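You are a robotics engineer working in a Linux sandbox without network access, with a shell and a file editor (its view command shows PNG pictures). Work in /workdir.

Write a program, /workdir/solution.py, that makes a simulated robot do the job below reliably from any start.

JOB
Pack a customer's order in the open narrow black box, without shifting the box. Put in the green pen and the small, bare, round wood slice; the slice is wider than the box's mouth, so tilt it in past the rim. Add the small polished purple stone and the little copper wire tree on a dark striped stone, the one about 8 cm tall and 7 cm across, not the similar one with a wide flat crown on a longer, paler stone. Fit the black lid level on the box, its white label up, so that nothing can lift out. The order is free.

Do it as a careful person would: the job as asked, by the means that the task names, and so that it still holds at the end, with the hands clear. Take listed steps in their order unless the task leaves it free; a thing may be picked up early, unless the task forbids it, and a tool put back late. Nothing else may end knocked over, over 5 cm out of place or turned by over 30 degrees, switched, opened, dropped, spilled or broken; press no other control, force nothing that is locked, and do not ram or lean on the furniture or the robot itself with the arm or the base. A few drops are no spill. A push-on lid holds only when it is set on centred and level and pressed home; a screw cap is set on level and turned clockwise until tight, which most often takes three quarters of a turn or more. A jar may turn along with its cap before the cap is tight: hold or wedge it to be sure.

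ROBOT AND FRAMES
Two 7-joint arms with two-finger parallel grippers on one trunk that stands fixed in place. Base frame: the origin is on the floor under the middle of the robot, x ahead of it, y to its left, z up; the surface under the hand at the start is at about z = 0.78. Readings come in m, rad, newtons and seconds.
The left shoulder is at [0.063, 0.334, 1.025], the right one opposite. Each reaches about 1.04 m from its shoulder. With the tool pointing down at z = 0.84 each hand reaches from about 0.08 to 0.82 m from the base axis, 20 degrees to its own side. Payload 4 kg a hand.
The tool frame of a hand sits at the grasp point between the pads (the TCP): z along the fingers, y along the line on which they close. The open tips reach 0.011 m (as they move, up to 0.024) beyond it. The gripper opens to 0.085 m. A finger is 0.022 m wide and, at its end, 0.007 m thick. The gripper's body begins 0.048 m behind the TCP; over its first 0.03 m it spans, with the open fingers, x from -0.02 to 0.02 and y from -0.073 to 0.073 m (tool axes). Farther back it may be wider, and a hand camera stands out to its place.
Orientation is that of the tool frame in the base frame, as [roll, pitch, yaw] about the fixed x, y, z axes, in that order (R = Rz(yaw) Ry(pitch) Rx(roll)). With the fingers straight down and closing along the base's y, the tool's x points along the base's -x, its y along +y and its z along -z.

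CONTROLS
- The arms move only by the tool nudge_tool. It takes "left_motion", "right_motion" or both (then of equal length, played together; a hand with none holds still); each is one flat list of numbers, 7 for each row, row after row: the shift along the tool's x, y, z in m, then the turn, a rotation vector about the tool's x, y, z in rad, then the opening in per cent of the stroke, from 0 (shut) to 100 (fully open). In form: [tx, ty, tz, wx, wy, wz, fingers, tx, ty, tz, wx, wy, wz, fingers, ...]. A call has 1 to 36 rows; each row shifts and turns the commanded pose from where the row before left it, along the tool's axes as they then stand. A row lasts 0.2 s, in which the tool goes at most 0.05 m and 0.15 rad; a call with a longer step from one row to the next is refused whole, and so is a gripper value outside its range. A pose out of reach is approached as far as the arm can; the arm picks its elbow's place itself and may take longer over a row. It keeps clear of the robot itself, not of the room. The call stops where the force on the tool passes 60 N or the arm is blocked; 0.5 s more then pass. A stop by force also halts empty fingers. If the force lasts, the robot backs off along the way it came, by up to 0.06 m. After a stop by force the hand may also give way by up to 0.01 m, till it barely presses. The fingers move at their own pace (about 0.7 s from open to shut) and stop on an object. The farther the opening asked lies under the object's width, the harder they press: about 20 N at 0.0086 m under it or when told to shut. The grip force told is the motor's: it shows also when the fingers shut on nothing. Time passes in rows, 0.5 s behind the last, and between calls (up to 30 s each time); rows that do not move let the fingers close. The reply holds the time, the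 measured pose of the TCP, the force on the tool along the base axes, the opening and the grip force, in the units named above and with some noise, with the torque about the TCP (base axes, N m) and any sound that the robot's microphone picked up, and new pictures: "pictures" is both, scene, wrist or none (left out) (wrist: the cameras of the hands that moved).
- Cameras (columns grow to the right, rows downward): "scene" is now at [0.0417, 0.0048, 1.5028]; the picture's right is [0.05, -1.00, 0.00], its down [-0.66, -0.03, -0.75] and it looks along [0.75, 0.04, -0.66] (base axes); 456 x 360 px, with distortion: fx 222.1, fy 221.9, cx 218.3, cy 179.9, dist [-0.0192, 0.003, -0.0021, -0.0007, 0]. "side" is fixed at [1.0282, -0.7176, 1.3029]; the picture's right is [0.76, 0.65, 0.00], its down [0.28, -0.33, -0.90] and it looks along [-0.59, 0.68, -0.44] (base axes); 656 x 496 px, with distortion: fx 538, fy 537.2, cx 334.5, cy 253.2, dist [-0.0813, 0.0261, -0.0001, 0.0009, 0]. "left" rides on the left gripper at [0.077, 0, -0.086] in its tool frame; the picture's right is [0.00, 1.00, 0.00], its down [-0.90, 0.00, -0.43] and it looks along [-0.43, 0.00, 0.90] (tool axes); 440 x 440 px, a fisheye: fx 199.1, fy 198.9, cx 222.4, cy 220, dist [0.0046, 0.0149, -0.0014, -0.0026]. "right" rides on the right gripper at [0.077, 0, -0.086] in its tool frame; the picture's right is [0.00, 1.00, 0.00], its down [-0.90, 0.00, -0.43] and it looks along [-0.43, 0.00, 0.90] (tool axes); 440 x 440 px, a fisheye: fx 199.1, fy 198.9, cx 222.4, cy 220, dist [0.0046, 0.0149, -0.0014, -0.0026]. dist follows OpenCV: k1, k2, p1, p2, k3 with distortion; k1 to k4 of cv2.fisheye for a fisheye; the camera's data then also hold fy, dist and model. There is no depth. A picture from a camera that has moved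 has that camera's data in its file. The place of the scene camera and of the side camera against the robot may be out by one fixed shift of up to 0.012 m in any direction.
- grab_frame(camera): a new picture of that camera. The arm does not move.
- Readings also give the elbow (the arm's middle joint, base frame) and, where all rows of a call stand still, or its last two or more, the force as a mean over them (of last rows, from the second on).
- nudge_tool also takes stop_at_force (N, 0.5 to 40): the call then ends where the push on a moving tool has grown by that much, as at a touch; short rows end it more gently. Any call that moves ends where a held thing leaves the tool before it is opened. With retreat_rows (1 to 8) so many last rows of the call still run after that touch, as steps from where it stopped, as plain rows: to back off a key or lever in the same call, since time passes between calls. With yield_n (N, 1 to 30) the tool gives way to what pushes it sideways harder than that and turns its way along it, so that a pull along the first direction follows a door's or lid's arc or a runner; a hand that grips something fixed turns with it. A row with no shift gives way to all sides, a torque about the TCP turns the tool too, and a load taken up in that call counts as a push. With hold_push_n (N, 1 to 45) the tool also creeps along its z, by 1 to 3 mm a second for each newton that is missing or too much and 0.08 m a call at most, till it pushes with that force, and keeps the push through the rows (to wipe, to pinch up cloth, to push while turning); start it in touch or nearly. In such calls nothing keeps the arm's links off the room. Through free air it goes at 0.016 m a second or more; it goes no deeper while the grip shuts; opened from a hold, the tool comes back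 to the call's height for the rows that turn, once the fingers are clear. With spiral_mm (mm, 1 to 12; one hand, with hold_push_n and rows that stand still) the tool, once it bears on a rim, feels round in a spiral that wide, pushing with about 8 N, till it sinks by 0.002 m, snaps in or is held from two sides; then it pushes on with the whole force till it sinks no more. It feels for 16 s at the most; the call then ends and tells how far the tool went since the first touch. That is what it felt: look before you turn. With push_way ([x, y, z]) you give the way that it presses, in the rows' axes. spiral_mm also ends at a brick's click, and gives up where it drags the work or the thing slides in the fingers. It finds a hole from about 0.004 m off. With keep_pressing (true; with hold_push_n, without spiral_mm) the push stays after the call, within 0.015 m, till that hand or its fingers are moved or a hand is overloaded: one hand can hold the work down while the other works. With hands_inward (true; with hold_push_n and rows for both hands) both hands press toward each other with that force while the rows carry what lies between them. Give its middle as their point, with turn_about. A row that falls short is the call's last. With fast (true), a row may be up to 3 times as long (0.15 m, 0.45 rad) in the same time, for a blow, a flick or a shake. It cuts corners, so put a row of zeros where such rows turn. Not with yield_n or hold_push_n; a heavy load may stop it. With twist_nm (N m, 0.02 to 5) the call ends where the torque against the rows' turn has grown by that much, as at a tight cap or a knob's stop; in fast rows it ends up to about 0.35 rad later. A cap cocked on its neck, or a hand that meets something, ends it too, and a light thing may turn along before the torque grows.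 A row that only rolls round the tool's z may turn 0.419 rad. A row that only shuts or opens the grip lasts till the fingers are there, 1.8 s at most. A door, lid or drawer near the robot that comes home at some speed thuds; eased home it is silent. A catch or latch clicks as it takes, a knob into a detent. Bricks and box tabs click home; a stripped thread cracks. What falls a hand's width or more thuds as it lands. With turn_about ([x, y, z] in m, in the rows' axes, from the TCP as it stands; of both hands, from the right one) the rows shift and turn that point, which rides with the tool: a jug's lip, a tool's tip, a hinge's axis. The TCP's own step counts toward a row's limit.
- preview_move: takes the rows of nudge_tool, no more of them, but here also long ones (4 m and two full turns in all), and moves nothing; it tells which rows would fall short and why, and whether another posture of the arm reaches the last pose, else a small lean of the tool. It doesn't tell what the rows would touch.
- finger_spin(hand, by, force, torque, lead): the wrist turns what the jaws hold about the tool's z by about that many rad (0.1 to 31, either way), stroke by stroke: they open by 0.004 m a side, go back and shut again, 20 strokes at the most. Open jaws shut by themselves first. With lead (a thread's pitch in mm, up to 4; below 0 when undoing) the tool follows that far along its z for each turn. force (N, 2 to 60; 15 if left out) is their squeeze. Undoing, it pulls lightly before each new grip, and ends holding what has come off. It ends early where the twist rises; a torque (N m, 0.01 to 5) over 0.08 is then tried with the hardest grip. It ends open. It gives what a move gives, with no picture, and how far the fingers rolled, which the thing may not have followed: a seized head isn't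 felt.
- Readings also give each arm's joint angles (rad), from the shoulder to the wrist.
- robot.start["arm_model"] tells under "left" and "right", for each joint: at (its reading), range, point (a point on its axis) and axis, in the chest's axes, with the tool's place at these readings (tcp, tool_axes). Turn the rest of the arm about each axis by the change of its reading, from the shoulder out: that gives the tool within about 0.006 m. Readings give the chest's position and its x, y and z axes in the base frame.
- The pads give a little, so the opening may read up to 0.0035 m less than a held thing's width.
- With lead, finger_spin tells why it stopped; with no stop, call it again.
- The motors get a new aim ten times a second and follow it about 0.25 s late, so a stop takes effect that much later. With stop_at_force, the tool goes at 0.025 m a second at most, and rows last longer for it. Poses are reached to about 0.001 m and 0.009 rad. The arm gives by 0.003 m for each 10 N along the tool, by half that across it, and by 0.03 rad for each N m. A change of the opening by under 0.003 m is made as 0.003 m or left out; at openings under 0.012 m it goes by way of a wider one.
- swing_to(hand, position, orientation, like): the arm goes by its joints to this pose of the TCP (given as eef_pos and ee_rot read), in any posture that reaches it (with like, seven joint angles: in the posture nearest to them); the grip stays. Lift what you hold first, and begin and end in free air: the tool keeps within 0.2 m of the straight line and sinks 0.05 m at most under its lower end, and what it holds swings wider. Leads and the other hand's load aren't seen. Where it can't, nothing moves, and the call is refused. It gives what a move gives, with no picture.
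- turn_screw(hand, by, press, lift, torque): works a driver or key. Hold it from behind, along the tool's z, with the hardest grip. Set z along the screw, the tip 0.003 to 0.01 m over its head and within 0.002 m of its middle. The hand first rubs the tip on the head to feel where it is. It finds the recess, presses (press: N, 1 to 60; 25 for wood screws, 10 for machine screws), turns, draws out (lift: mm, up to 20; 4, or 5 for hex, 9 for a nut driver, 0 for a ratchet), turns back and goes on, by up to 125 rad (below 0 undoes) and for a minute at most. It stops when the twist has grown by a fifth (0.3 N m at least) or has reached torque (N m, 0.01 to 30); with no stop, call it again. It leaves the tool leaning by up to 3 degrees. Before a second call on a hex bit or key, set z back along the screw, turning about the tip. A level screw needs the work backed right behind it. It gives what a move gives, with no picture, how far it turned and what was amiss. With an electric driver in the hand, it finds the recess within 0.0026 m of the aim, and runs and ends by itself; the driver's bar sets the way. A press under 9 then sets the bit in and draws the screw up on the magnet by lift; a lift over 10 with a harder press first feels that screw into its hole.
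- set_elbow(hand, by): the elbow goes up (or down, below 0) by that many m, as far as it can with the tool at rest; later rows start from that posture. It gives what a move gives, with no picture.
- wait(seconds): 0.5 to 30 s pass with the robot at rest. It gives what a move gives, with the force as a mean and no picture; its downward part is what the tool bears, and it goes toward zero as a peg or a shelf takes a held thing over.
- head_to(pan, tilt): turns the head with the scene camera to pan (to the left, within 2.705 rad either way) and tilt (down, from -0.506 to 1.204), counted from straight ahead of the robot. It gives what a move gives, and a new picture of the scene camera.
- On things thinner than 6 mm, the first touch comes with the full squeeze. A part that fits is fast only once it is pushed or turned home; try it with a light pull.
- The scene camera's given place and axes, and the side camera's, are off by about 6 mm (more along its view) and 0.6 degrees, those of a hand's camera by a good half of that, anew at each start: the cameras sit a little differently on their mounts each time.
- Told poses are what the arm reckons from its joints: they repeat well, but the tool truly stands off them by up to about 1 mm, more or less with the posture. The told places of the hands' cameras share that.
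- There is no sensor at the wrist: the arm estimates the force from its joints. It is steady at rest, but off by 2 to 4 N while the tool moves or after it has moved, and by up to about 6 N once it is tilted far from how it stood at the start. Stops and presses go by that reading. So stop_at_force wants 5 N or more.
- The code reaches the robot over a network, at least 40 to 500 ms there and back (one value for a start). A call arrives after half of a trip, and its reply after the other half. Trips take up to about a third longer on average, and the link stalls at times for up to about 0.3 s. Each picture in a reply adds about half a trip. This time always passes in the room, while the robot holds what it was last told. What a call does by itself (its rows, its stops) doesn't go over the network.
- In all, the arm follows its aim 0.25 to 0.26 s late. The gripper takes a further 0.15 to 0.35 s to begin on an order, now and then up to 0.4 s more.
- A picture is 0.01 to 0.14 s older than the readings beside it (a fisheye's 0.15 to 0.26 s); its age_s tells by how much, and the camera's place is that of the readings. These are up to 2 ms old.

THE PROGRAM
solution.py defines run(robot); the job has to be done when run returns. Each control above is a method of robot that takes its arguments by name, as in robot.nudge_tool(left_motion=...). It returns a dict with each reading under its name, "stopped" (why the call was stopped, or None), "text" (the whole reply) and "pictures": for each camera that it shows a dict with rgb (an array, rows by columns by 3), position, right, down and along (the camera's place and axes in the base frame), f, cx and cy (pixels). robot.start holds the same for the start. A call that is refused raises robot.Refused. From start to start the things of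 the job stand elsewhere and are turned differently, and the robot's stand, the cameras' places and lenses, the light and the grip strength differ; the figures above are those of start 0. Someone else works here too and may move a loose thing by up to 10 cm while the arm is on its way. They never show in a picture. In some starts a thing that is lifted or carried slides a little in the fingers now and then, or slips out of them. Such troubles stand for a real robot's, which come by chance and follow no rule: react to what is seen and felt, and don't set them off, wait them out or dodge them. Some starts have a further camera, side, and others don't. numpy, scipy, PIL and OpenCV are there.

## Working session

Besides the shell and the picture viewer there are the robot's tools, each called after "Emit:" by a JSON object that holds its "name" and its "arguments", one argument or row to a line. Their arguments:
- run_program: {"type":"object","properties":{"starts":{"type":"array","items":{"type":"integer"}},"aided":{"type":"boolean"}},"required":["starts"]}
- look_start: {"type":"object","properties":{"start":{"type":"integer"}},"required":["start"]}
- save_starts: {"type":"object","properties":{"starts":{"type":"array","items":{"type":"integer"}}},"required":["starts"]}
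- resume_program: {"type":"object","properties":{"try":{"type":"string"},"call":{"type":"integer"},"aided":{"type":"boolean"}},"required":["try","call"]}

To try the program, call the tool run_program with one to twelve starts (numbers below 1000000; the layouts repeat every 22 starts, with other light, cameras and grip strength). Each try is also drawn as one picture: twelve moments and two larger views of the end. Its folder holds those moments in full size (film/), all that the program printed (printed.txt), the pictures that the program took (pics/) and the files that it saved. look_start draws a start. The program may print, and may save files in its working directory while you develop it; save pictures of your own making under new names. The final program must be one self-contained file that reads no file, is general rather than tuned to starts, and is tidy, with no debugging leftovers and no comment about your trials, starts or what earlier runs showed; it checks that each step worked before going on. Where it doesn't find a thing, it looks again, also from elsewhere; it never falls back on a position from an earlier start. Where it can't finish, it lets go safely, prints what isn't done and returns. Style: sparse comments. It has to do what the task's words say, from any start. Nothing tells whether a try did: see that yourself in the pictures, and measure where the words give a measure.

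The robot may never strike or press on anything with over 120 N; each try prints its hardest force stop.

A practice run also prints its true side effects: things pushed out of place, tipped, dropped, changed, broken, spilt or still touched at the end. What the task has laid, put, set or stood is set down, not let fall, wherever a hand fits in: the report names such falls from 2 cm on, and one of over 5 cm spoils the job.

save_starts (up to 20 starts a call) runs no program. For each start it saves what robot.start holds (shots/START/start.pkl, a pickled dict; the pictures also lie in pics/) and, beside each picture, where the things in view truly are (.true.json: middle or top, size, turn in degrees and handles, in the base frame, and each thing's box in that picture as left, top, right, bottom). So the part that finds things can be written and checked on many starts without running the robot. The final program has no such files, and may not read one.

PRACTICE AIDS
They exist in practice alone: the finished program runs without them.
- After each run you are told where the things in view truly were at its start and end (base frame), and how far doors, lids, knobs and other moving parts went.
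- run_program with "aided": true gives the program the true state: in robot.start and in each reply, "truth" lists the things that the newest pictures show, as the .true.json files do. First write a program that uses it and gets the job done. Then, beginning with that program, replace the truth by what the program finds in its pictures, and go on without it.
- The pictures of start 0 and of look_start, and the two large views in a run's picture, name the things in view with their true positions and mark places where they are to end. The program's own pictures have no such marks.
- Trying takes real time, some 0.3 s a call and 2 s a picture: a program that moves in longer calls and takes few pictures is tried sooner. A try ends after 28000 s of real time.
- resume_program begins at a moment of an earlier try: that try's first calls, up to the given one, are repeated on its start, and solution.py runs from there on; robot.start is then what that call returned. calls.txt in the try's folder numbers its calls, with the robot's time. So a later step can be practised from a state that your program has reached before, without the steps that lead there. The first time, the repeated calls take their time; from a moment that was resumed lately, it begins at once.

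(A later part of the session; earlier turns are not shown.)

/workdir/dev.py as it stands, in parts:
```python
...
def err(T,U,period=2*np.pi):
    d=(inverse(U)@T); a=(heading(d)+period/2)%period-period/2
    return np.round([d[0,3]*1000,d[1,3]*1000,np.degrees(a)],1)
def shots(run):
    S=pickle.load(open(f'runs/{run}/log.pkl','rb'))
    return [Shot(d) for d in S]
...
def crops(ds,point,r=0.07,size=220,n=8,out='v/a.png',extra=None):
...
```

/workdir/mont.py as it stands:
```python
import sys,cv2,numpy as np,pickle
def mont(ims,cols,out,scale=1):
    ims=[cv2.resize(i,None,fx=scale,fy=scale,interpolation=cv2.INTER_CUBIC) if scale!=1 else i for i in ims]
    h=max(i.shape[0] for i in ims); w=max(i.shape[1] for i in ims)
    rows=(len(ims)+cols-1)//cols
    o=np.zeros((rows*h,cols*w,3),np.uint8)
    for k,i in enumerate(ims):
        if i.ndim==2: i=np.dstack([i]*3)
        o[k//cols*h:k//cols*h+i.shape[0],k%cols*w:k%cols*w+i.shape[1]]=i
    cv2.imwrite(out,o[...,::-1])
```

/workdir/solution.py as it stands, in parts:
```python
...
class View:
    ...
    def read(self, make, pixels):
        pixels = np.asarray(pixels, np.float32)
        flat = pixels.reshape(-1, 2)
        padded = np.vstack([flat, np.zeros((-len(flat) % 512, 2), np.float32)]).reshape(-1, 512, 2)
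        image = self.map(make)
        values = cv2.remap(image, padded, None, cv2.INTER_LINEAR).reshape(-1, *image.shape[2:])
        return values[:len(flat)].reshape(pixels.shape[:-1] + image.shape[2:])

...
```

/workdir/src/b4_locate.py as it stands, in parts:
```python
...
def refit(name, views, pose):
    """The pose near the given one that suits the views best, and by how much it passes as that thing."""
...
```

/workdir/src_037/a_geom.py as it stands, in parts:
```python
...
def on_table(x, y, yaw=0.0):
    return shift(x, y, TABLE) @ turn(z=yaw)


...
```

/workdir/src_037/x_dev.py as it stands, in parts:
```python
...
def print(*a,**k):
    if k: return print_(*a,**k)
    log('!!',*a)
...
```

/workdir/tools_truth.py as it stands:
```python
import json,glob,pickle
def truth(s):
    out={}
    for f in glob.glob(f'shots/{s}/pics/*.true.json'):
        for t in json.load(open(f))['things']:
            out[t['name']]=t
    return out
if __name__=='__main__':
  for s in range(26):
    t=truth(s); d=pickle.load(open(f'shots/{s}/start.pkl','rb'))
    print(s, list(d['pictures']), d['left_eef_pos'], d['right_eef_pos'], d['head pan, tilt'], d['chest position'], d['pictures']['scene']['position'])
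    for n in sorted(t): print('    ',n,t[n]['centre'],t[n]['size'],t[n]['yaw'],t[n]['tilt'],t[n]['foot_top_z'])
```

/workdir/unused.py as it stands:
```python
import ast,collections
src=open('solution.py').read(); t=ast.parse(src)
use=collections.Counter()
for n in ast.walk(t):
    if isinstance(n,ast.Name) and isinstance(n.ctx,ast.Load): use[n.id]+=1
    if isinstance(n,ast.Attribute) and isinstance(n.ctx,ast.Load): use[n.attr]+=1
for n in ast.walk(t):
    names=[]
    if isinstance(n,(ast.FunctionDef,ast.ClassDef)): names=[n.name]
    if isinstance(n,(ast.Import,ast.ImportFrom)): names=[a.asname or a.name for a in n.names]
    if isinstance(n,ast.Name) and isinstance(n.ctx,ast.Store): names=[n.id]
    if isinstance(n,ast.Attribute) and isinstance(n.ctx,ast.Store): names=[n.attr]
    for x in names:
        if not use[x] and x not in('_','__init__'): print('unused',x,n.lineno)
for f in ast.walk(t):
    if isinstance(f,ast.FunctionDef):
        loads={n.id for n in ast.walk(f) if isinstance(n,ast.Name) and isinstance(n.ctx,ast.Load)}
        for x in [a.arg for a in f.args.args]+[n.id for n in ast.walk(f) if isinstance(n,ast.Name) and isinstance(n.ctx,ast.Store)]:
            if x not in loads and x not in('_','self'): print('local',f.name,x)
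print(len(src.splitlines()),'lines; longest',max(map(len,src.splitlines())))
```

```bash
cd /workdir && cat > t61.py <<'E'
from dev import *
S=shots('038_start54'); ds=[d for d in S if d['call'] in (148,150,189,191)]
for d in ds:
    t=d['truth']['tree']; T=on_table(*t['centre'][:2],np.radians(t['yaw'])); v=d['view']
    P,m=refit('tree',[v],T); K,m2=refit('tree',[v],d['things']['tree']); print(d['call'],t['centre'],t['yaw'],t['tilt'],'from truth',err(P,T),round(m,2),'known',err(d['things']['tree'],T),'from known',err(K,T),round(m2,2))
crops(ds,lambda d:np.array(d['truth']['tree']['centre']),r=0.09,size=300,n=4)
E
python3 t61.py
```

```text
148 [0.707, 0.062, 0.82] -83.0 0 from truth [ 1.5 -0.5  0.5] 0.27 known [ 3.1  2.  -4.1] from known [ 1.4 -0.4  0.4] 0.28
150 [0.707, 0.062, 0.82] -83.0 0 from truth [ 1.4 -0.6  0.7] 0.28 known [ 1.4 -0.4  0.4] from known [ 1.7 -0.4  1.5] 0.28
189 [0.707, 0.059, 0.82] -84.0 0 from truth [ 2.1  3.1 -8.5] 0.09 known [ 2.1  1.8 -1.6] from known [ 1.9  3.  -8.3] 0.1
191 [0.707, 0.059, 0.82] -84.0 0 from truth [  2.2   4.3 -17.4] 0.06 known [ 1.9  3.  -8.3] from known [  1.9   3.8 -19.7] 0.05
```

View /workdir/v/a.png

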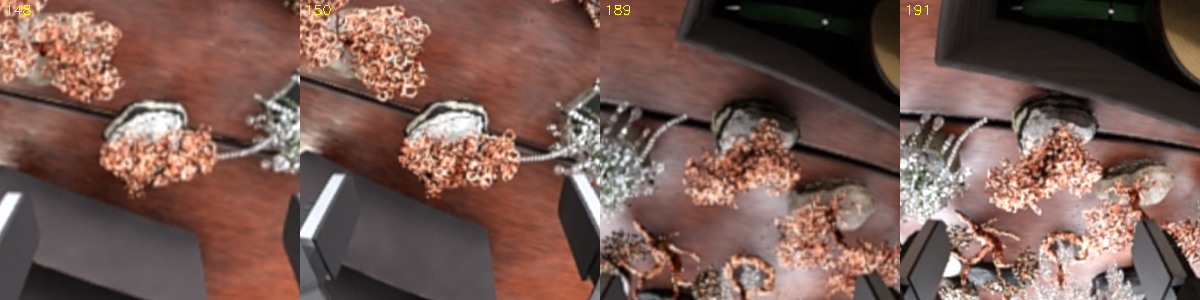

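```bash
cd /workdir && wc -l solution.py && cmp solution.py solution_040.py && python3 unused.py; python3 -c "import ast;ast.parse(open('solution.py').read())"; ls runs | tail -3; grep -n "truth\|open(" solution.py | head
```

```text
1675 solution.py
1675 lines; longest 130
039_start70
039_start71
039_start72
```

Emit:
{"name": "run_program", "arguments": {
  "starts": [200,201,202,203,204,205,206,207,208,209]
}}

```text
start 200: the program ran to its end; ended at 390 s after 186 calls; force stops 0; side effects: none; picture: runs/040_start200/film.png
truly, at the start (base frame, m): pen middle [0.434, -0.027, 0.785], turned 31.0 degrees; black packing box middle [0.55, 0.05, 0.828], turned 0.0 degrees; small wood slice middle [0.639, -0.023, 0.787], turned -75.0 degrees; little copper tree middle [0.666, 0.094, 0.82], turned -140.0 degrees; tumbled amethyst middle [0.454, -0.404, 0.787], turned -37.0 degrees; black packing box lid middle [0.458, 0.254, 0.794], turned 9.0 degrees
truly, at the end (base frame, m): pen middle [0.553, 0.053, 0.788], turned 72.0 degrees; black packing box middle [0.549, 0.048, 0.828], turned 0.0 degrees; small wood slice middle [0.549, 0.021, 0.81], turned -116.0 degrees; little copper tree middle [0.546, 0.085, 0.831], turned -108.0 degrees; tumbled amethyst middle [0.562, -0.017, 0.792], turned -159.0 degrees; black packing box lid middle [0.55, 0.048, 0.866], turned 0.0 degrees
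stone: stopped in row 21 (right hand): the held thing left the tool; the commanded pose is now the measured one
tree: the tree has moved
The order is packed and the lid is on.

start 201: the program ran to its end; ended at 361 s after 149 calls; force stops 0; side effects: none; picture: runs/040_start201/film.png
truly, at the start (base frame, m): pen middle [0.515, -0.043, 0.785], turned -60.0 degrees; black packing box middle [0.576, 0.098, 0.828], turned -100.0 degrees; small wood slice middle [0.51, -0.216, 0.787], turned -12.0 degrees; little copper tree middle [0.811, 0.096, 0.82], turned -90.0 degrees; tumbled amethyst middle [0.602, -0.047, 0.787], turned 119.0 degrees; black packing box lid middle [0.575, 0.358, 0.794], turned 32.0 degrees
truly, at the end (base frame, m): pen middle [0.582, 0.09, 0.789], turned 161.0 degrees; black packing box middle [0.577, 0.098, 0.828], turned -99.0 degrees; small wood slice middle [0.546, 0.101, 0.811], turned -156.0 degrees; little copper tree middle [0.616, 0.095, 0.832], turned 156.0 degrees; tumbled amethyst middle [0.511, 0.098, 0.792], turned -60.0 degrees; black packing box lid middle [0.576, 0.097, 0.866], turned 81.0 degrees
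stone: the stone has moved
The order is packed and the lid is on.

start 202: the program ran to its end; ended at 282 s after 125 calls; force stops 0; side effects: none; picture: runs/040_start202/film.png
truly, at the start (base frame, m): pen middle [0.537, -0.123, 0.785], turned -94.0 degrees; black packing box middle [0.428, 0.058, 0.828], turned -7.0 degrees; small wood slice middle [0.632, -0.1, 0.787], turned -70.0 degrees; little copper tree middle [0.554, 0.038, 0.82], turned -102.0 degrees; tumbled amethyst middle [0.533, -0.262, 0.787], turned 50.0 degrees; black packing box lid middle [0.58, 0.227, 0.794], turned 136.0 degrees
truly, at the end (base frame, m): pen middle [0.428, 0.059, 0.788], turned -116.0 degrees; black packing box middle [0.427, 0.056, 0.828], turned -7.0 degrees; small wood slice middle [0.423, 0.024, 0.81], turned -115.0 degrees; little copper tree middle [0.427, 0.092, 0.831], turned -124.0 degrees; tumbled amethyst middle [0.419, 0.001, 0.791], turned 2.0 degrees; black packing box lid middle [0.428, 0.055, 0.866], turned 173.0 degrees; tree pendant in its resin mould middle [0.755, 0.655, 0.786], turned -90.0 degrees
The order is packed and the lid is on.

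start 203: the program ran to its end; ended at 339 s after 142 calls; force stops 0; side effects: none; picture: runs/040_start203/film.png
truly, at the start (base frame, m): pen middle [0.606, -0.251, 0.785], turned 108.0 degrees; black packing box middle [0.633, 0.026, 0.828], turned -147.0 degrees; small wood slice middle [0.474, 0.018, 0.787], turned 138.0 degrees; little copper tree middle [0.811, 0.096, 0.82], turned -90.0 degrees; tumbled amethyst middle [0.668, -0.203, 0.787], turned 72.0 degrees; black packing box lid middle [0.585, 0.255, 0.794], turned 80.0 degrees
truly, at the end (base frame, m): pen middle [0.614, 0.008, 0.79], turned 129.0 degrees; black packing box middle [0.631, 0.022, 0.828], turned -146.0 degrees; small wood slice middle [0.646, 0.001, 0.81], turned 107.0 degrees; little copper tree middle [0.613, 0.057, 0.826], turned -77.0 degrees; tumbled amethyst middle [0.664, -0.017, 0.791], turned -144.0 degrees; black packing box lid middle [0.631, 0.022, 0.866], turned 34.0 degrees
The order is packed and the lid is on.

start 204: the program ran to its end; ended at 347 s after 145 calls; force stops 0; side effects: none; picture: runs/040_start204/film.png
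truly, at the start (base frame, m): pen middle [0.519, -0.165, 0.785], turned 155.0 degrees; black packing box middle [0.588, -0.049, 0.828], turned -92.0 degrees; small wood slice middle [0.633, -0.39, 0.787], turned -161.0 degrees; little copper tree middle [0.639, -0.141, 0.82], turned 97.0 degrees; tumbled amethyst middle [0.497, -0.363, 0.787], turned 163.0 degrees; black packing box lid middle [0.652, 0.421, 0.794], turned -3.0 degrees
truly, at the end (base frame, m): pen middle [0.585, -0.076, 0.79], turned 178.0 degrees; black packing box middle [0.589, -0.051, 0.828], turned -92.0 degrees; small wood slice middle [0.618, -0.047, 0.815], turned 156.0 degrees; little copper tree middle [0.552, -0.048, 0.824], turned -20.0 degrees; tumbled amethyst middle [0.638, -0.041, 0.791], turned -83.0 degrees; black packing box lid middle [0.589, -0.05, 0.866], turned 88.0 degrees
The box was nudged; sliding it back.
The order is packed and the lid is on.

start 205: the program ran to its end; ended at 599 s after 224 calls; force stops 0; side effects: none; picture: runs/040_start205/film.png
truly, at the start (base frame, m): pen middle [0.499, 0.093, 0.785], turned -36.0 degrees; black packing box middle [0.625, -0.027, 0.828], turned 6.0 degrees; small wood slice middle [0.424, -0.241, 0.787], turned 102.0 degrees; little copper tree middle [0.761, 0.046, 0.82], turned -90.0 degrees; tumbled amethyst middle [0.547, -0.026, 0.787], turned 81.0 degrees; black packing box lid middle [0.597, 0.283, 0.794], turned -153.0 degrees; garnet chip tree middle [0.762, -0.141, 0.821], turned -90.0 degrees; small bead plant middle [0.742, -0.036, 0.815], turned -90.0 degrees; amber chip tree middle [0.794, -0.219, 0.862], turned -90.0 degrees; bead lavender pot middle [0.757, -0.277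, 0.833], turned -90.0 degrees; black chip tree middle [0.826, -0.087, 0.838], turned -90.0 degrees
truly, at the end (base frame, m): pen middle [0.625, -0.034, 0.789], turned -91.0 degrees; black packing box middle [0.625, -0.027, 0.828], turned 7.0 degrees; small wood slice middle [0.622, -0.004, 0.809], turned 22.0 degrees; little copper tree middle [0.636, -0.067, 0.832], turned 68.0 degrees; tumbled amethyst middle [0.641, -0.006, 0.794], turned -85.0 degrees; black packing box lid middle [0.625, -0.027, 0.866], turned -173.0 degrees
slice: stopped in row 6 (left hand): the held thing left the tool; the commanded pose is now the measured one
slice: stopped in row 8 (left hand): the held thing left the tool; the commanded pose is now the measured one
The order is packed and the lid is on.

start 206: the program ran to its end; ended at 433 s after 176 calls; force stops 0; side effects: none; picture: runs/040_start206/film.png
truly, at the start (base frame, m): pen middle [0.619, -0.201, 0.785], turned 10.0 degrees; black packing box middle [0.432, 0.096, 0.828], turned -6.0 degrees; small wood slice middle [0.558, -0.05, 0.787], turned 26.0 degrees; little copper tree middle [0.761, 0.096, 0.82], turned -90.0 degrees; tumbled amethyst middle [0.442, -0.042, 0.787], turned 78.0 degrees; black packing box lid middle [0.455, 0.378, 0.794], turned 84.0 degrees
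truly, at the end (base frame, m): pen middle [0.412, 0.092, 0.788], turned -96.0 degrees; black packing box middle [0.437, 0.093, 0.828], turned -4.0 degrees; small wood slice middle [0.44, 0.124, 0.81], turned -12.0 degrees; little copper tree middle [0.439, 0.057, 0.826], turned 63.0 degrees; tumbled amethyst middle [0.436, 0.144, 0.791], turned 55.0 degrees; black packing box lid middle [0.438, 0.093, 0.866], turned -4.0 degrees; tree pendant in its resin mould middle [0.755, 0.655, 0.786], turned -90.0 degrees
stone: the stone has moved
tree: stopped in row 20 (left hand): the held thing left the tool; the commanded pose is now the measured one
The order is packed and the lid is on.

start 207: the program ran to its end; ended at 434 s after 191 calls; force stops 0; side effects: none; picture: runs/040_start207/film.png
truly, at the start (base frame, m): pen middle [0.5, -0.108, 0.785], turned 49.0 degrees; black packing box middle [0.425, 0.083, 0.828], turned 22.0 degrees; small wood slice middle [0.588, -0.238, 0.787], turned 170.0 degrees; little copper tree middle [0.602, 0.028, 0.82], turned 119.0 degrees; tumbled amethyst middle [0.481, -0.334, 0.787], turned -42.0 degrees; black packing box lid middle [0.559, 0.438, 0.794], turned -104.0 degrees
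truly, at the end (base frame, m): pen middle [0.412, 0.072, 0.788], turned -69.0 degrees; black packing box middle [0.424, 0.083, 0.828], turned 22.0 degrees; small wood slice middle [0.417, 0.103, 0.809], turned -41.0 degrees; little copper tree middle [0.439, 0.052, 0.832], turned 104.0 degrees; tumbled amethyst middle [0.408, 0.141, 0.791], turned -174.0 degrees; black packing box lid middle [0.425, 0.082, 0.866], turned -158.0 degrees
stone: stopped in row 9 (right hand): the held thing left the tool; the commanded pose is now the measured one
lid: the lid has moved
The box was nudged; sliding it back.
The order is packed and the lid is on.

start 208: the program ran to its end; ended at 580 s after 239 calls; force stops 0; side effects: none; picture: runs/040_start208/film.png
truly, at the start (base frame, m): pen middle [0.566, -0.295, 0.785], turned 42.0 degrees; black packing box middle [0.627, 0.096, 0.828], turned -2.0 degrees; small wood slice middle [0.597, -0.138, 0.787], turned -24.0 degrees; little copper tree middle [0.761, 0.047, 0.82], turned -90.0 degrees; tumbled amethyst middle [0.454, -0.291, 0.787], turned -129.0 degrees; black packing box lid middle [0.479, 0.366, 0.794], turned -52.0 degrees
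truly, at the end (base frame, m): pen middle [0.601, 0.098, 0.79], turned 90.0 degrees; black packing box middle [0.626, 0.099, 0.828], turned -2.0 degrees; small wood slice middle [0.63, 0.134, 0.813], turned 110.0 degrees; little copper tree middle [0.628, 0.065, 0.829], turned 79.0 degrees; tumbled amethyst middle [0.638, 0.114, 0.791], turned -51.0 degrees; black packing box lid middle [0.626, 0.099, 0.866], turned -2.0 degrees
pen: stopped in row 7 (left hand): the held thing left the tool; the commanded pose is now the measured one
tree: stopped in row 5 (left hand): the held thing left the tool; the commanded pose is now the measured one
The order is packed and the lid is on.

start 209: the program ran to its end; ended at 480 s after 161 calls; force stops 0; side effects: none; picture: runs/040_start209/film.png
truly, at the start (base frame, m): pen middle [0.617, -0.209, 0.785], turned 48.0 degrees; black packing box middle [0.627, 0.054, 0.828], turned 164.0 degrees; small wood slice middle [0.59, -0.331, 0.787], turned -17.0 degrees; little copper tree middle [0.761, 0.097, 0.82], turned -90.0 degrees; tumbled amethyst middle [0.667, -0.327, 0.787], turned 7.0 degrees; black packing box lid middle [0.55, 0.384, 0.794], turned -6.0 degrees
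truly, at the end (base frame, m): pen middle [0.616, 0.049, 0.788], turned -88.0 degrees; black packing box middle [0.626, 0.057, 0.828], turned 164.0 degrees; small wood slice middle [0.639, 0.086, 0.82], turned -116.0 degrees; little copper tree middle [0.607, 0.019, 0.832], turned 52.0 degrees; tumbled amethyst middle [0.64, 0.114, 0.791], turned 162.0 degrees; black packing box lid middle [0.626, 0.056, 0.866], turned -16.0 degrees; tree pendant in its resin mould middle [0.755, 0.655, 0.786], turned -90.0 degrees
The order is packed and the lid is on.
```

View /workdir/runs/040_start206/film.png

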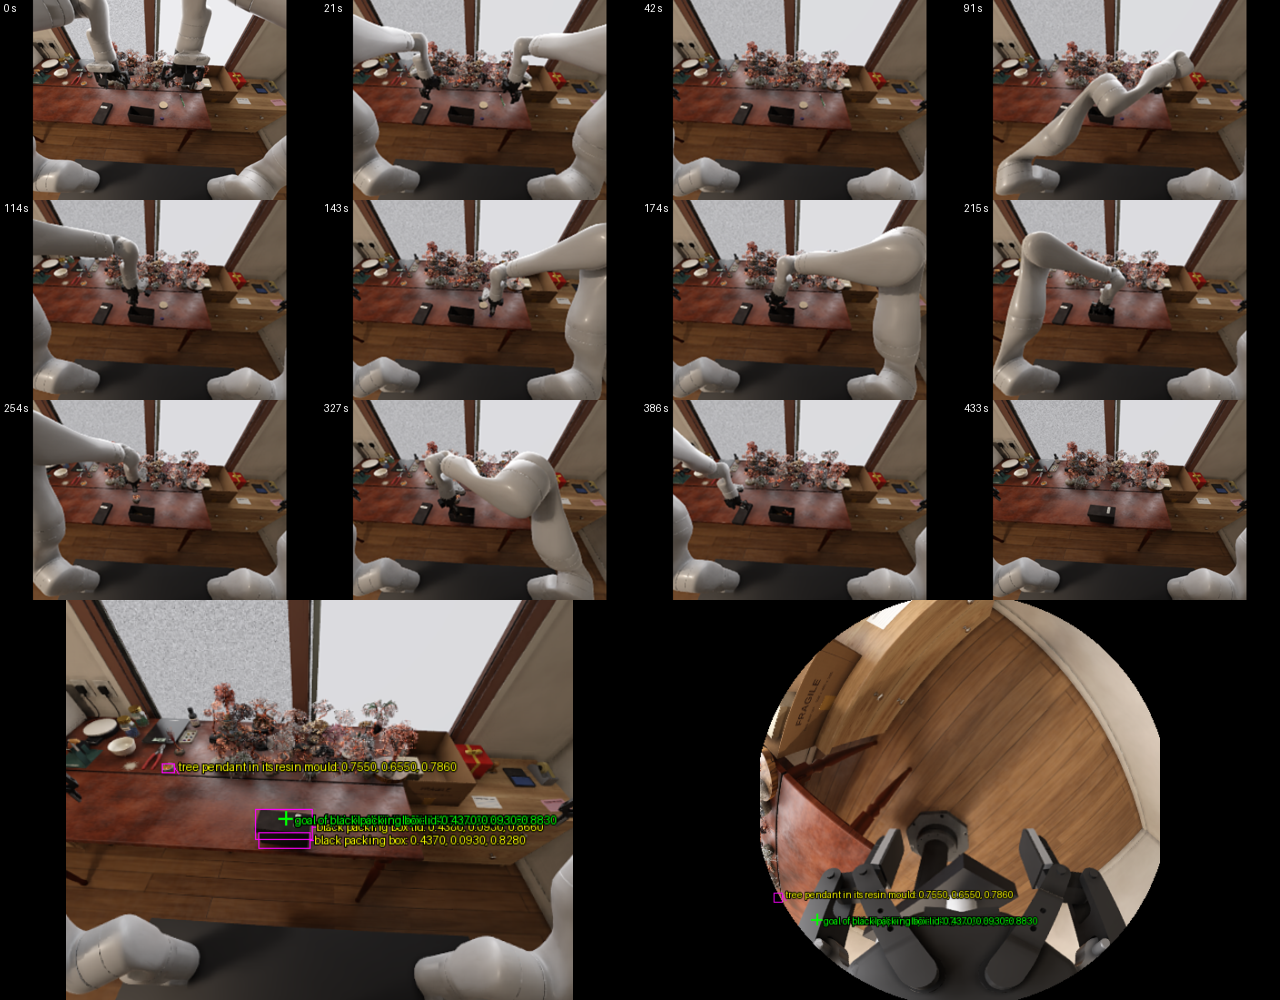

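View /workdir/runs/040_start209/film.png

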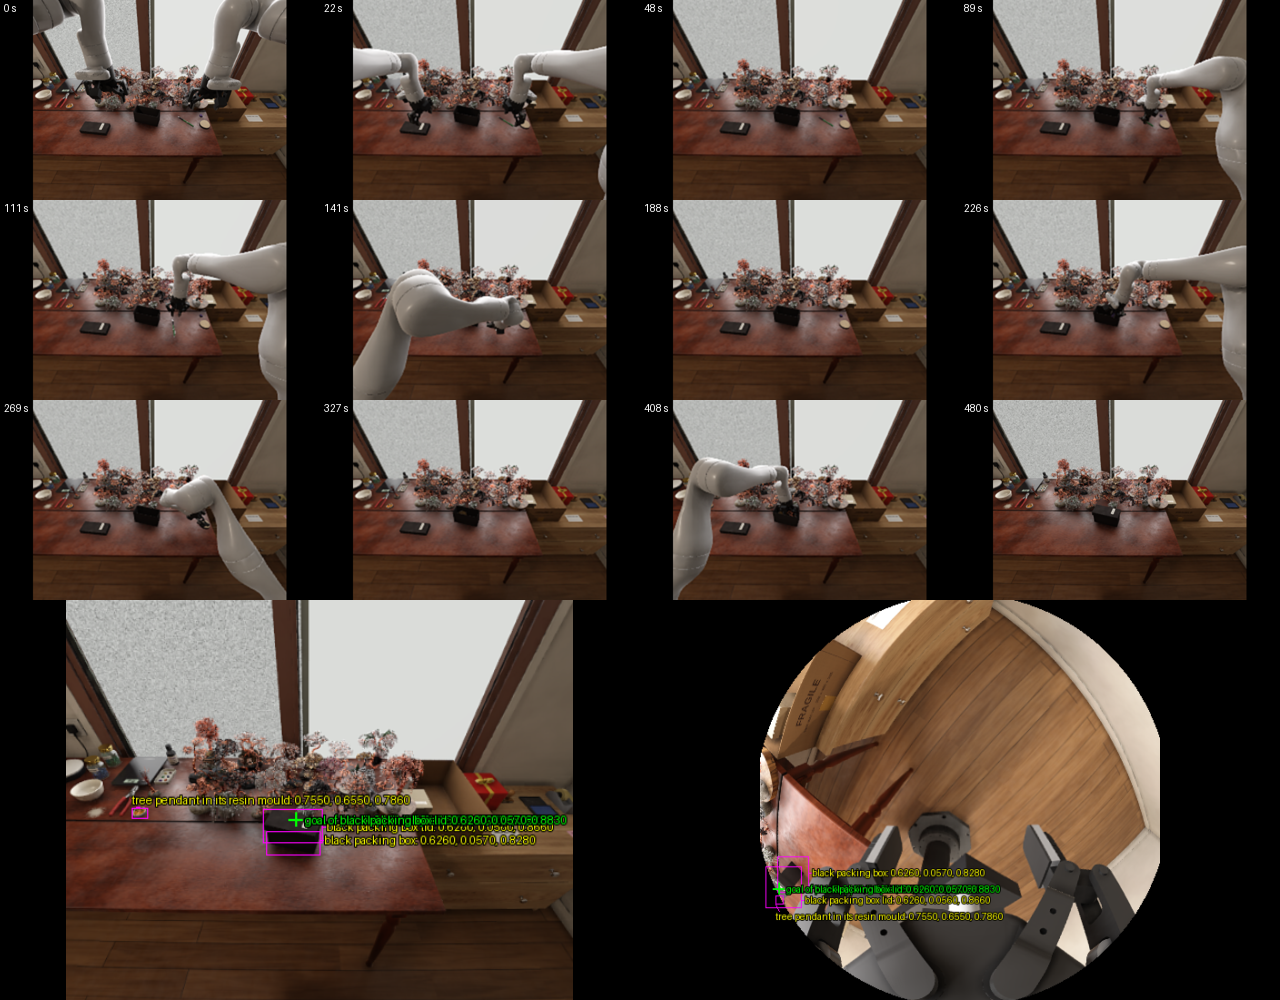

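```bash
cd /workdir && for s in 200 201 202 203 204 205 206 207 208 209; do echo "== $s"; cat runs/040_start$s/printed.txt; ls runs/040_start$s | tr '\n' ' '; echo; done
```

```text
== 200
stone: stopped in row 21 (right hand): the held thing left the tool; the commanded pose is now the measured one
tree: the tree has moved
The order is packed and the lid is on.
calls.txt film film.png pics printed.txt solution.py 
== 201
stone: the stone has moved
The order is packed and the lid is on.
calls.txt film film.png pics printed.txt solution.py 
== 202
The order is packed and the lid is on.
calls.txt film film.png pics printed.txt solution.py 
== 203
The order is packed and the lid is on.
calls.txt film film.png pics printed.txt solution.py 
== 204
The box was nudged; sliding it back.
The order is packed and the lid is on.
calls.txt film film.png pics printed.txt solution.py 
== 205
slice: stopped in row 6 (left hand): the held thing left the tool; the commanded pose is now the measured one
slice: stopped in row 8 (left hand): the held thing left the tool; the commanded pose is now the measured one
The order is packed and the lid is on.
calls.txt film film.png pics printed.txt solution.py 
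== 206
stone: the stone has moved
tree: stopped in row 20 (left hand): the held thing left the tool; the commanded pose is now the measured one
The order is packed and the lid is on.
calls.txt film film.png pics printed.txt solution.py 
== 207
stone: stopped in row 9 (right hand): the held thing left the tool; the commanded pose is now the measured one
lid: the lid has moved
The box was nudged; sliding it back.
The order is packed and the lid is on.
calls.txt film film.png pics printed.txt solution.py 
== 208
pen: stopped in row 7 (left hand): the held thing left the tool; the commanded pose is now the measured one
tree: stopped in row 5 (left hand): the held thing left the tool; the commanded pose is now the measured one
The order is packed and the lid is on.
calls.txt film film.png pics printed.txt solution.py 
== 209
The order is packed and the lid is on.
calls.txt film film.png pics printed.txt solution.py 
```

```bash
cd /workdir && cat src/e_job.py
```

```text
# ---------------------------------------------------------------- the job

ORDER = ("pen", "stone", "slice", "tree", "lid")
# How far under a thing's width the fingers are sent, step by step, and the least force that will do.
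# The stone is much narrower when it stands on its edge; a hard grip would dent the lid.
FIRMNESS = {"pen": ((0.01, 0.01), 12), "stone": ((0.004, 0.009, 0.014, 0.022), 12), "slice": ((0.004, 0.009), 12),
            "tree": ((0.004, 0.009), 12), "lid": ((0.003, 0.0066), 3)}
# Where the left hand stops to look over the bench: x, y, z, yaw and forward lean. The right hand keeps beside it.
STATIONS = [(0.50, 0.47, 1.06, 1.2, 0.0), (0.57, 0.44, 0.98, 1.9, 0.25), (0.46, 0.38, 0.96, 2.6, 0.0),
            (0.58, 0.32, 1.06, 3.3, 0.3), (0.50, 0.27, 0.96, 4.3, 0.0), (0.56, 0.20, 0.97, 4.5, 0.35),
            (0.47, 0.15, 1.04, 3.6, 0.0), (0.57, 0.10, 0.98, 2.6, 0.35), (0.54, 0.04, 0.96, 1.4, 0.35)]


class Moved(Trouble):
    """A thing was found again a little way off; the rest of the bench is still known."""


def parked(hand):
    return tool_pose((0.36, 0.68 * OUTWARD[hand], 1.0), np.zeros(3), np.pi + 0.86 * OUTWARD[hand])


class Job:
    def __init__(self, robot):
        self.robot, self.arms = robot, Arms(robot)
        self.mounts = {hand: np.zeros(6) for hand in SHOULDER}
        self.bench, self.home = None, None
        self.hand, self.load = None, None
        self.end = 1
        self.surveys = 0
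        self.upset, self.stale = False, True
        self.released, self.done = set(), set()

    # ---- looking

    def look(self, hand=None):
        hand = hand or self.hand
        picture = self.robot.grab_frame(camera=hand)["pictures"][hand]
        return View(picture, self.arms.pose(hand), self.arms.gap(hand), self.mounts[hand])

    def survey(self):
        """Looks over the whole bench with both hands, each time from other places, and finds what is still to be packed."""
        offset = np.array([-0.02 * (self.surveys % 3), 0.03 * (self.surveys % 2), 0.0])
        self.surveys += 1
        if self.hand:
            self.park()
        views = []
        for *place, yaw, lean in STATIONS:
            self.arms.go({hand: [tool_pose(offset + place - (0, 0.46 * (hand == "right"), 0), (0, -lean, 0), yaw * OUTWARD[hand])]
                          for hand in SHOULDER})
            views += [self.look(hand) for hand in SHOULDER]
        self.park()
        if self.bench is None:
            calibrate(views, self.mounts)
            self.bench = Bench(*bench_edges(views))
        bench = self.bench
        if "box" in bench.things:
            self.relocate("box", views)
        else:
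            self.search("box", views)
        if "box" not in bench.things:
            raise Trouble("the box is not to be seen")
        for name in ORDER:
            if name not in self.done:
                self.search(name, [view.past("box", bench.things["box"]) for view in views])
        bench.stock = stock_map(views, bench.back, bench.things)
        self.home = bench.things["box"] if self.home is None else self.home
        self.stale = False

    def search(self, name, views):
        self.bench.things.pop(name, None)
        pose, margin = locate(name, views, self.bench.area())
        if margin > 0 and not self.bench.over_box(middle_of(name, pose)):
            self.bench.things[name] = pose

    def relocate(self, name, views):
        """Brings a thing's pose up to date from fresh views. Returns whether they show it."""
        known = self.bench.things[name]
        pose, margin = refit(name, views, known)
        if margin < 0.1:
            elsewhere = locate(name, views, self.bench.area(*known[:2, 3], 0.16))
            pose, margin = max((pose, margin + 0.1), elsewhere, key=lambda f: f[1])
        if margin > 0:
            flipped = name == "box" and angle_of(inverse(known) @ pose) > np.pi / 2
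            self.bench.things[name] = pose @ HALF_TURN if flipped else pose
        return margin > 0

    def confirm(self, name, view):
        known = self.bench.things[name]
        if not self.relocate(name, [view]):
            raise Trouble(f"the {name} is not where it was")
        change = inverse(known) @ self.bench.things[name]
        if np.linalg.norm(change[:3, 3]) > 0.008 or angle_of(change) > (0.6 if name == "stone" else 0.3):
            raise Moved(f"the {name} has moved")

    def check_load(self):
        """Measures how the load sits in the fingers now. Returns the view past it."""
        view = self.look()
        if not self.arms.holding(self.hand):
            raise Trouble(f"the {self.load.name} left the fingers")
        if not self.load.follow(view):
            raise Trouble(f"the {self.load.name} has slid in the fingers")
        return view.past(self.load.name, view.tool @ self.load.held)

    def go_over_box(self, wanted=None):
        """Takes an empty hand's camera over the middle of the box."""
        def cost(hand, T):
            swing = angle_of(inverse(self.arms.pose(hand)) @ T)
            return 2 * strain(hand, self.above(T)) + swing + 5 * (hand != (wanted or self.hand))

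        box = self.bench.things["box"]
        poses = [box @ turn(z=yaw) @ shift(0.065, 0, RIM + 0.06) @ DOWN for yaw in np.arange(8) * np.pi / 4]
        hand, pose = min(product(SHOULDER, poses), key=lambda option: cost(*option))
        self.use(hand)
        self.arms.opening[hand] = STROKE
        self.travel(pose)

    def look_into_box(self, hand=None):
        self.go_over_box(hand)
        view = self.look()
        if not self.relocate("box", [view]):
            raise Trouble("the box is not where it was")
        return view

    def find_in_box(self, name):
        view = self.look_into_box()
        return place_in_box(name, view, self.bench.things["box"])

    # ---- carrying

    def park(self, hands=tuple(SHOULDER)):
        self.arms.opening.update({hand: STROKE for hand in hands})
        with suppress(Trouble):
            self.arms.go({hand: [parked(hand)] for hand in hands})
        for hand in hands:
            self.arms.unwind(hand, parked(hand))
        self.hand = None

    def use(self, hand):
        if self.hand not in (None, hand):
            self.park([self.hand])
        self.hand = hand

    def above(self, T):
        if not self.load:
            return self.bench.raised(T)
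        return shift(z=self.load.droop) @ self.bench.raised(shift(z=-self.load.droop) @ T, self.load.name, self.load.held)

    def rise(self):
        now, load = self.arms.pose(self.hand), self.load
        if load and (now @ load.held)[0, 3] > self.bench.back - 0.01:
            self.arms.go({self.hand: self.bench.way_out(now, load.name, load.held)}, step=0.02)
        self.arms.go({self.hand: [self.above(self.arms.pose(self.hand))]}, step=0.02)

    def travel(self, goal):
        """Takes the empty hand over everything to above the goal."""
        poses = self.arms.path(self.hand, [self.above(goal)], 0.03, 0.12)
        self.arms.go({self.hand: [self.above(T) for T in poses[1:]]}, step=0.045)

    def carry(self, goal):
        """Lifts the load and takes it to above the goal, low, and along the safest lane of the bench."""
        self.rise()
        arms, hand, bench, goal = self.arms, self.hand, self.bench, self.above(goal)
        straight = arms.path(hand, [goal], 0.01, 0.05)
        bends = [straight[int(share * len(straight))] for share in (0.2, 0.8)]
        lanes = [[shift(x - T[0, 3]) @ T for T in bends] for x in np.arange(bench.front + 0.08, bench.back - 0.06, 0.035)]
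        ways = [[self.above(shift(z=-1) @ T) for T in arms.path(hand, lane + [goal], 0.02, 0.1)[:-1]] + [goal]
                for lane in [[], *lanes]]
        arms.go({hand: min(ways, key=lambda way: bench.carrying_cost(hand, way, self.load.name, self.load.held))}, step=0.025)

    def lower(self, goals):
        if self.arms.feel(self.hand, goals):
            raise Trouble("something is in the way")

    def pick(self, name, plan):
        arms, hand, grip, things = self.arms, plan.hand, plan.grip, self.bench.things
        self.use(hand)
        self.bench.tries[hand, grip.pose.tobytes()] += 1
        arms.opening[hand] = STROKE
        self.travel(things[name] @ grip.pose)
        view = self.look()
        self.confirm(name, view)
        if name == "lid" and not labelled([view], things[name]):
            raise Trouble("the lid's label is not up")
        arms.opening[hand] = grip.opening
        self.lower([short_of(things[name] @ grip.pose, 0.045)])
        self.confirm(name, self.look())
        goal = things[name] @ grip.pose
        self.lower([short_of(goal, 0.04), short_of(goal, 0.008)])
        if name in ("pen", "stone"):
            goal = self.feel_table(goal, grip)
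        if arms.feel(hand, [goal]) and arms.miss(hand, goal) > 0.003:
            raise Trouble(f"the fingers did not get round the {name}")
        if not arms.grasp(hand, grip.width, *FIRMNESS[name]):
            raise Trouble(f"the fingers missed the {name}")
        self.load = Load(name, inverse(grip.pose))
        if name in ("pen", "lid"):
            self.load.learn(self.look())

    def feel_table(self, goal, grip):
        """Corrects the height of a low grip by touching the table with the open fingers."""
        open_tips = apply(goal, hand_points(grip.opening))[:, 2].min()
        touched = self.arms.feel(self.hand, [shift(z=TABLE - open_tips - 0.005) @ goal], force=6.0)
        error = self.arms.pose(self.hand)[2, 3] - goal[2, 3] + open_tips - TABLE
        if error > 0.004:
            raise Trouble("the fingers landed on something")
        return shift(z=error * touched) @ goal

    def let_go(self, opening):
        self.arms.fingers(self.hand, opening)
        self.load = None

    def set_down(self, spot, opening):
        arms, name, goal = self.arms, self.load.name, spot @ inverse(self.load.held)
        self.carry(goal)
        arms.feel(self.hand, [shift(z=0.02) @ goal, shift(z=-0.008) @ goal], force=6.0)
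        if not arms.holding(self.hand):
            raise Trouble(f"the {name} left the fingers")
        if arms.pose(self.hand)[2, 3] > goal[2, 3] + 0.02:
            raise Trouble(f"the {name} did not reach the table")
        self.bench.things[name] = on_table(*spot[:2, 3], heading(spot))
        self.let_go(opening)
        arms.feel(self.hand, [arms.pose(self.hand) @ shift(z=-0.025)])
        self.rise()

    def shove(self, plan):
        start, end = plan.target
        self.use(plan.hand)
        self.arms.opening[plan.hand] = 0.0
        self.travel(start)
        self.lower([start])
        self.stale = True
        self.arms.feel(plan.hand, [end], force=8.0)
        self.arms.feel(plan.hand, [start])
        self.rise()

    # ---- packing

    def put_in(self, plan):
        arms, hand, load, things = self.arms, self.hand, self.load, self.bench.things

        def way(aside=0.0):
            slide = attitude_of(load.held @ plan.grip.pose)
            if angle_of(slide) > 0.35:
                raise Trouble(f"the {load.name} has turned in the fingers")
            attitude = plan.target @ inverse(slide) if load.name in ("pen", "tree") else plan.target
            return [things["box"] @ shift(y=aside) @ T for T in way_in(load.name, load.held, plan.grip.width, attitude, self.end)]

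        self.carry(way()[0])
        for aside in (0.0, 0.0025, -0.0025):
            self.confirm("box", self.check_load())
            poses = way(aside)
            touched = arms.feel(hand, poses)
            bottom = apply(arms.pose(hand) @ load.held, thing_points(load.name))[:, 2].min() - TABLE - FLOOR
            back = [T for T in poses[::-1] if T[2, 3] > arms.pose(hand)[2, 3] + 0.002]
            if not touched or not arms.holding(hand) or bottom < 0.017:
                break
            arms.feel(hand, back + [self.above(poses[0])], force=25.0)
        else:
            raise Trouble(f"the {load.name} does not go in")
        if arms.holding(hand):
            self.released.add(load.name)
        self.let_go(max(arms.gap(hand), plan.grip.width) + 0.006)
        arms.feel(hand, back + [self.above(poses[0])], force=25.0)
        del things[load.name]
        if self.find_in_box(load.name) is None:
            raise Trouble(f"the {load.name} does not show in the box")
        self.done.add(load.name)

    def make_room(self):
        """Rolls the slice to an end of the box if it lies where the tree is to stand."""
        for _ in range(3):
            place = self.find_in_box("slice")
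            if place is not None and abs(place) > 0.01:
                self.end = int(np.sign(place))
            if place is None or abs(place) > 0.02:
                return
            box = self.bench.things["box"]
            ways = [(hand, [box @ T for T in rolling_way(place, self.end, yaw)])
                    for hand in SHOULDER for yaw in (np.pi / 2, -np.pi / 2)]
            hand, way = min(ways, key=lambda w: sum(strain(w[0], T) for T in w[1]) + (w[0] != self.hand))
            self.use(hand)
            self.arms.opening[hand] = 0.0
            self.travel(way[0])
            blocked = self.arms.feel(hand, way[:3])
            self.arms.feel(hand, way[:1] if blocked else way[3:], force=25.0)

    def put_on(self, plan):
        arms, hand, load, things = self.arms, self.hand, self.load, self.bench.things
        turned = turn(z=np.pi * (abs(heading(plan.target @ inverse(plan.grip.pose))) > 1.5))

        def tool(lid):
            return things["box"] @ lid @ turned @ inverse(load.held)

        corners = sorted(product((1, -1), repeat=2), key=lambda corner: strain(hand, tool(lid_way(corner, 0.0)[0])))
        for corner, push in zip(corners, (0.001, 0.002, 0.003)):
            self.carry(tool(shift(z=RIM)))
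            self.check_load()
            arms.feel(hand, [tool(T) for T in lid_way(corner, push)])
            self.check_load()
            if np.linalg.norm((arms.pose(hand) @ load.held - things["box"] @ SEATED)[:3, 3]) < 0.008:
                break
        else:
            raise Trouble("the lid does not go on")
        self.slide_back()
        self.let_go(STROKE)
        del things["lid"]
        self.rise()
        self.press_lid()

    def slide_back(self):
        """With the seated lid still in hand, returns a box that was nudged by mishap to where it stood."""
        arms, things = self.arms, self.bench.things
        if 0.007 < np.linalg.norm(apply(self.home - things["box"], cuboid("box")), axis=1).mean() < 0.04:
            print("The box was nudged; sliding it back.")
            held = inverse(arms.pose(self.hand)) @ things["box"]
            arms.feel(self.hand, [shift(z=0.001) @ self.home @ inverse(held)])
            box = arms.pose(self.hand) @ held
            things["box"] = on_table(*box[:2, 3], heading(box))

    def press_lid(self):
        """Checks that the lid lies on the box, label up, and presses it home at both ends."""
        arms, hand, box = self.arms, self.hand, self.bench.things["box"]
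        view = self.look()
        lid, margin = refit("lid", [view], box @ SEATED)
        if margin < 0 or np.linalg.norm((lid - box @ SEATED)[:3, 3]) > 0.012 or not labelled([view], lid):
            raise Trouble("the lid does not sit on the box")
        arms.fingers(hand, 0.02)
        attitude = tool_pose(np.zeros(3), np.zeros(3), lean_and_yaw(arms.pose(hand))[1])
        for x in (-0.045, 0.045):
            top = shift(*apply(lid, (x, 0, SIZE["lid"][2] + tip_reach(0.02)))) @ attitude
            arms.go({hand: [shift(z=0.025) @ top]})
            touched = arms.feel(hand, [shift(z=-0.016) @ top], force=10.0)
            height = (arms.pose(hand) - top)[2, 3]
            arms.go({hand: [shift(z=0.025) @ top]})
            if not touched or height > 0.004:
                raise Trouble("the lid is not home")
        self.rise()
        self.done.add("lid")

    def advance(self, name):
        """Packs the thing, or first moves it to where it can be gripped for that."""
        if not self.done & {"stone", "slice", "tree"}:
            self.end = self.bench.better_end()
        if name == "tree":
            self.make_room()
        direct = self.bench.packing_plan(name, self.end)
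        detour = NO_PLAN if direct.cost < 4 else self.bench.shifting_plan(name, self.end)
        least = min(direct.cost, detour.cost)
        push = NO_PLAN if least < 9 else self.bench.shoving_plan(name)
        if push.cost + 9 < least:
            self.shove(push)
        elif detour.cost + 3 < direct.cost:
            self.pick(name, detour)
            self.set_down(detour.target, detour.grip.opening)
        elif direct is NO_PLAN:
            raise Trouble(f"there is no way to grip the {name}")
        elif name == "lid":
            self.look_into_box(direct.hand)
            self.pick(name, direct)
            self.put_on(direct)
        else:
            self.pick(name, direct)
            self.put_in(direct)

    # ---- the whole

    def put_aside(self):
        name, gap = self.load.name, self.arms.gap(self.hand)
        self.load.droop = 0.06
        grip = Grip(inverse(self.load.held), min(gap + 0.02, STROKE), gap, 0)
        was = self.bench.things[name]
        rest = inverse(on_table(*was[:2, 3], heading(was))) @ was
        spots = [spot @ rest for spot in self.bench.free_spots(name)[:120]] + [was]
        self.set_down(min(spots, key=lambda spot: self.bench.grip_cost(self.hand, name, spot, grip)), grip.opening)

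    def recover(self):
        """Leaves the hand empty and clear of the bench. A load goes to a free spot or, failing that, straight down."""
        arms, hand = self.arms, self.hand
        if self.load and arms.holding(hand):
            with suppress(Trouble):
                self.put_aside()
        if self.load and arms.holding(hand):
            arms.feel(hand, [shift(z=TABLE - arms.pose(hand)[2, 3]) @ arms.pose(hand)], force=6.0)
        if hand:
            self.let_go(arms.gap(hand) + 0.012)
            with suppress(Trouble):
                self.rise()
        self.upset = False

    def step(self, name):
        if self.upset:
            self.recover()
        if self.stale:
            self.survey()
        if name in self.bench.things:
            return self.advance(name)
        if name == "lid":
            self.go_over_box()
            self.press_lid()
        elif self.find_in_box(name) is not None or name in self.released:
            self.done.add(name)
        else:
            raise Trouble(f"the {name} is not to be seen")

    def run(self):
        for name in ORDER:
            if name == "lid" and len(self.done) < len(ORDER) - 1:
                break
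            troubles = Counter()
            for _ in range(16):
                try:
                    self.step(name)
                except Exception as trouble:
                    print(f"{name}: {trouble}")
                    troubles[str(trouble)] += 1
                    self.upset, self.stale = True, self.stale or not isinstance(trouble, Moved)
                if name in self.done or max(troubles.values(), default=0) > 4:
                    break
        with suppress(Trouble, self.robot.Refused):
            if self.upset:
                self.recover()
            self.park()


def run(robot):
    job = Job(robot)
    job.run()
    missing = [name for name in ORDER if name not in job.done]
    print("Not done: " + ", ".join(missing) if missing else "The order is packed and the lid is on.")
```

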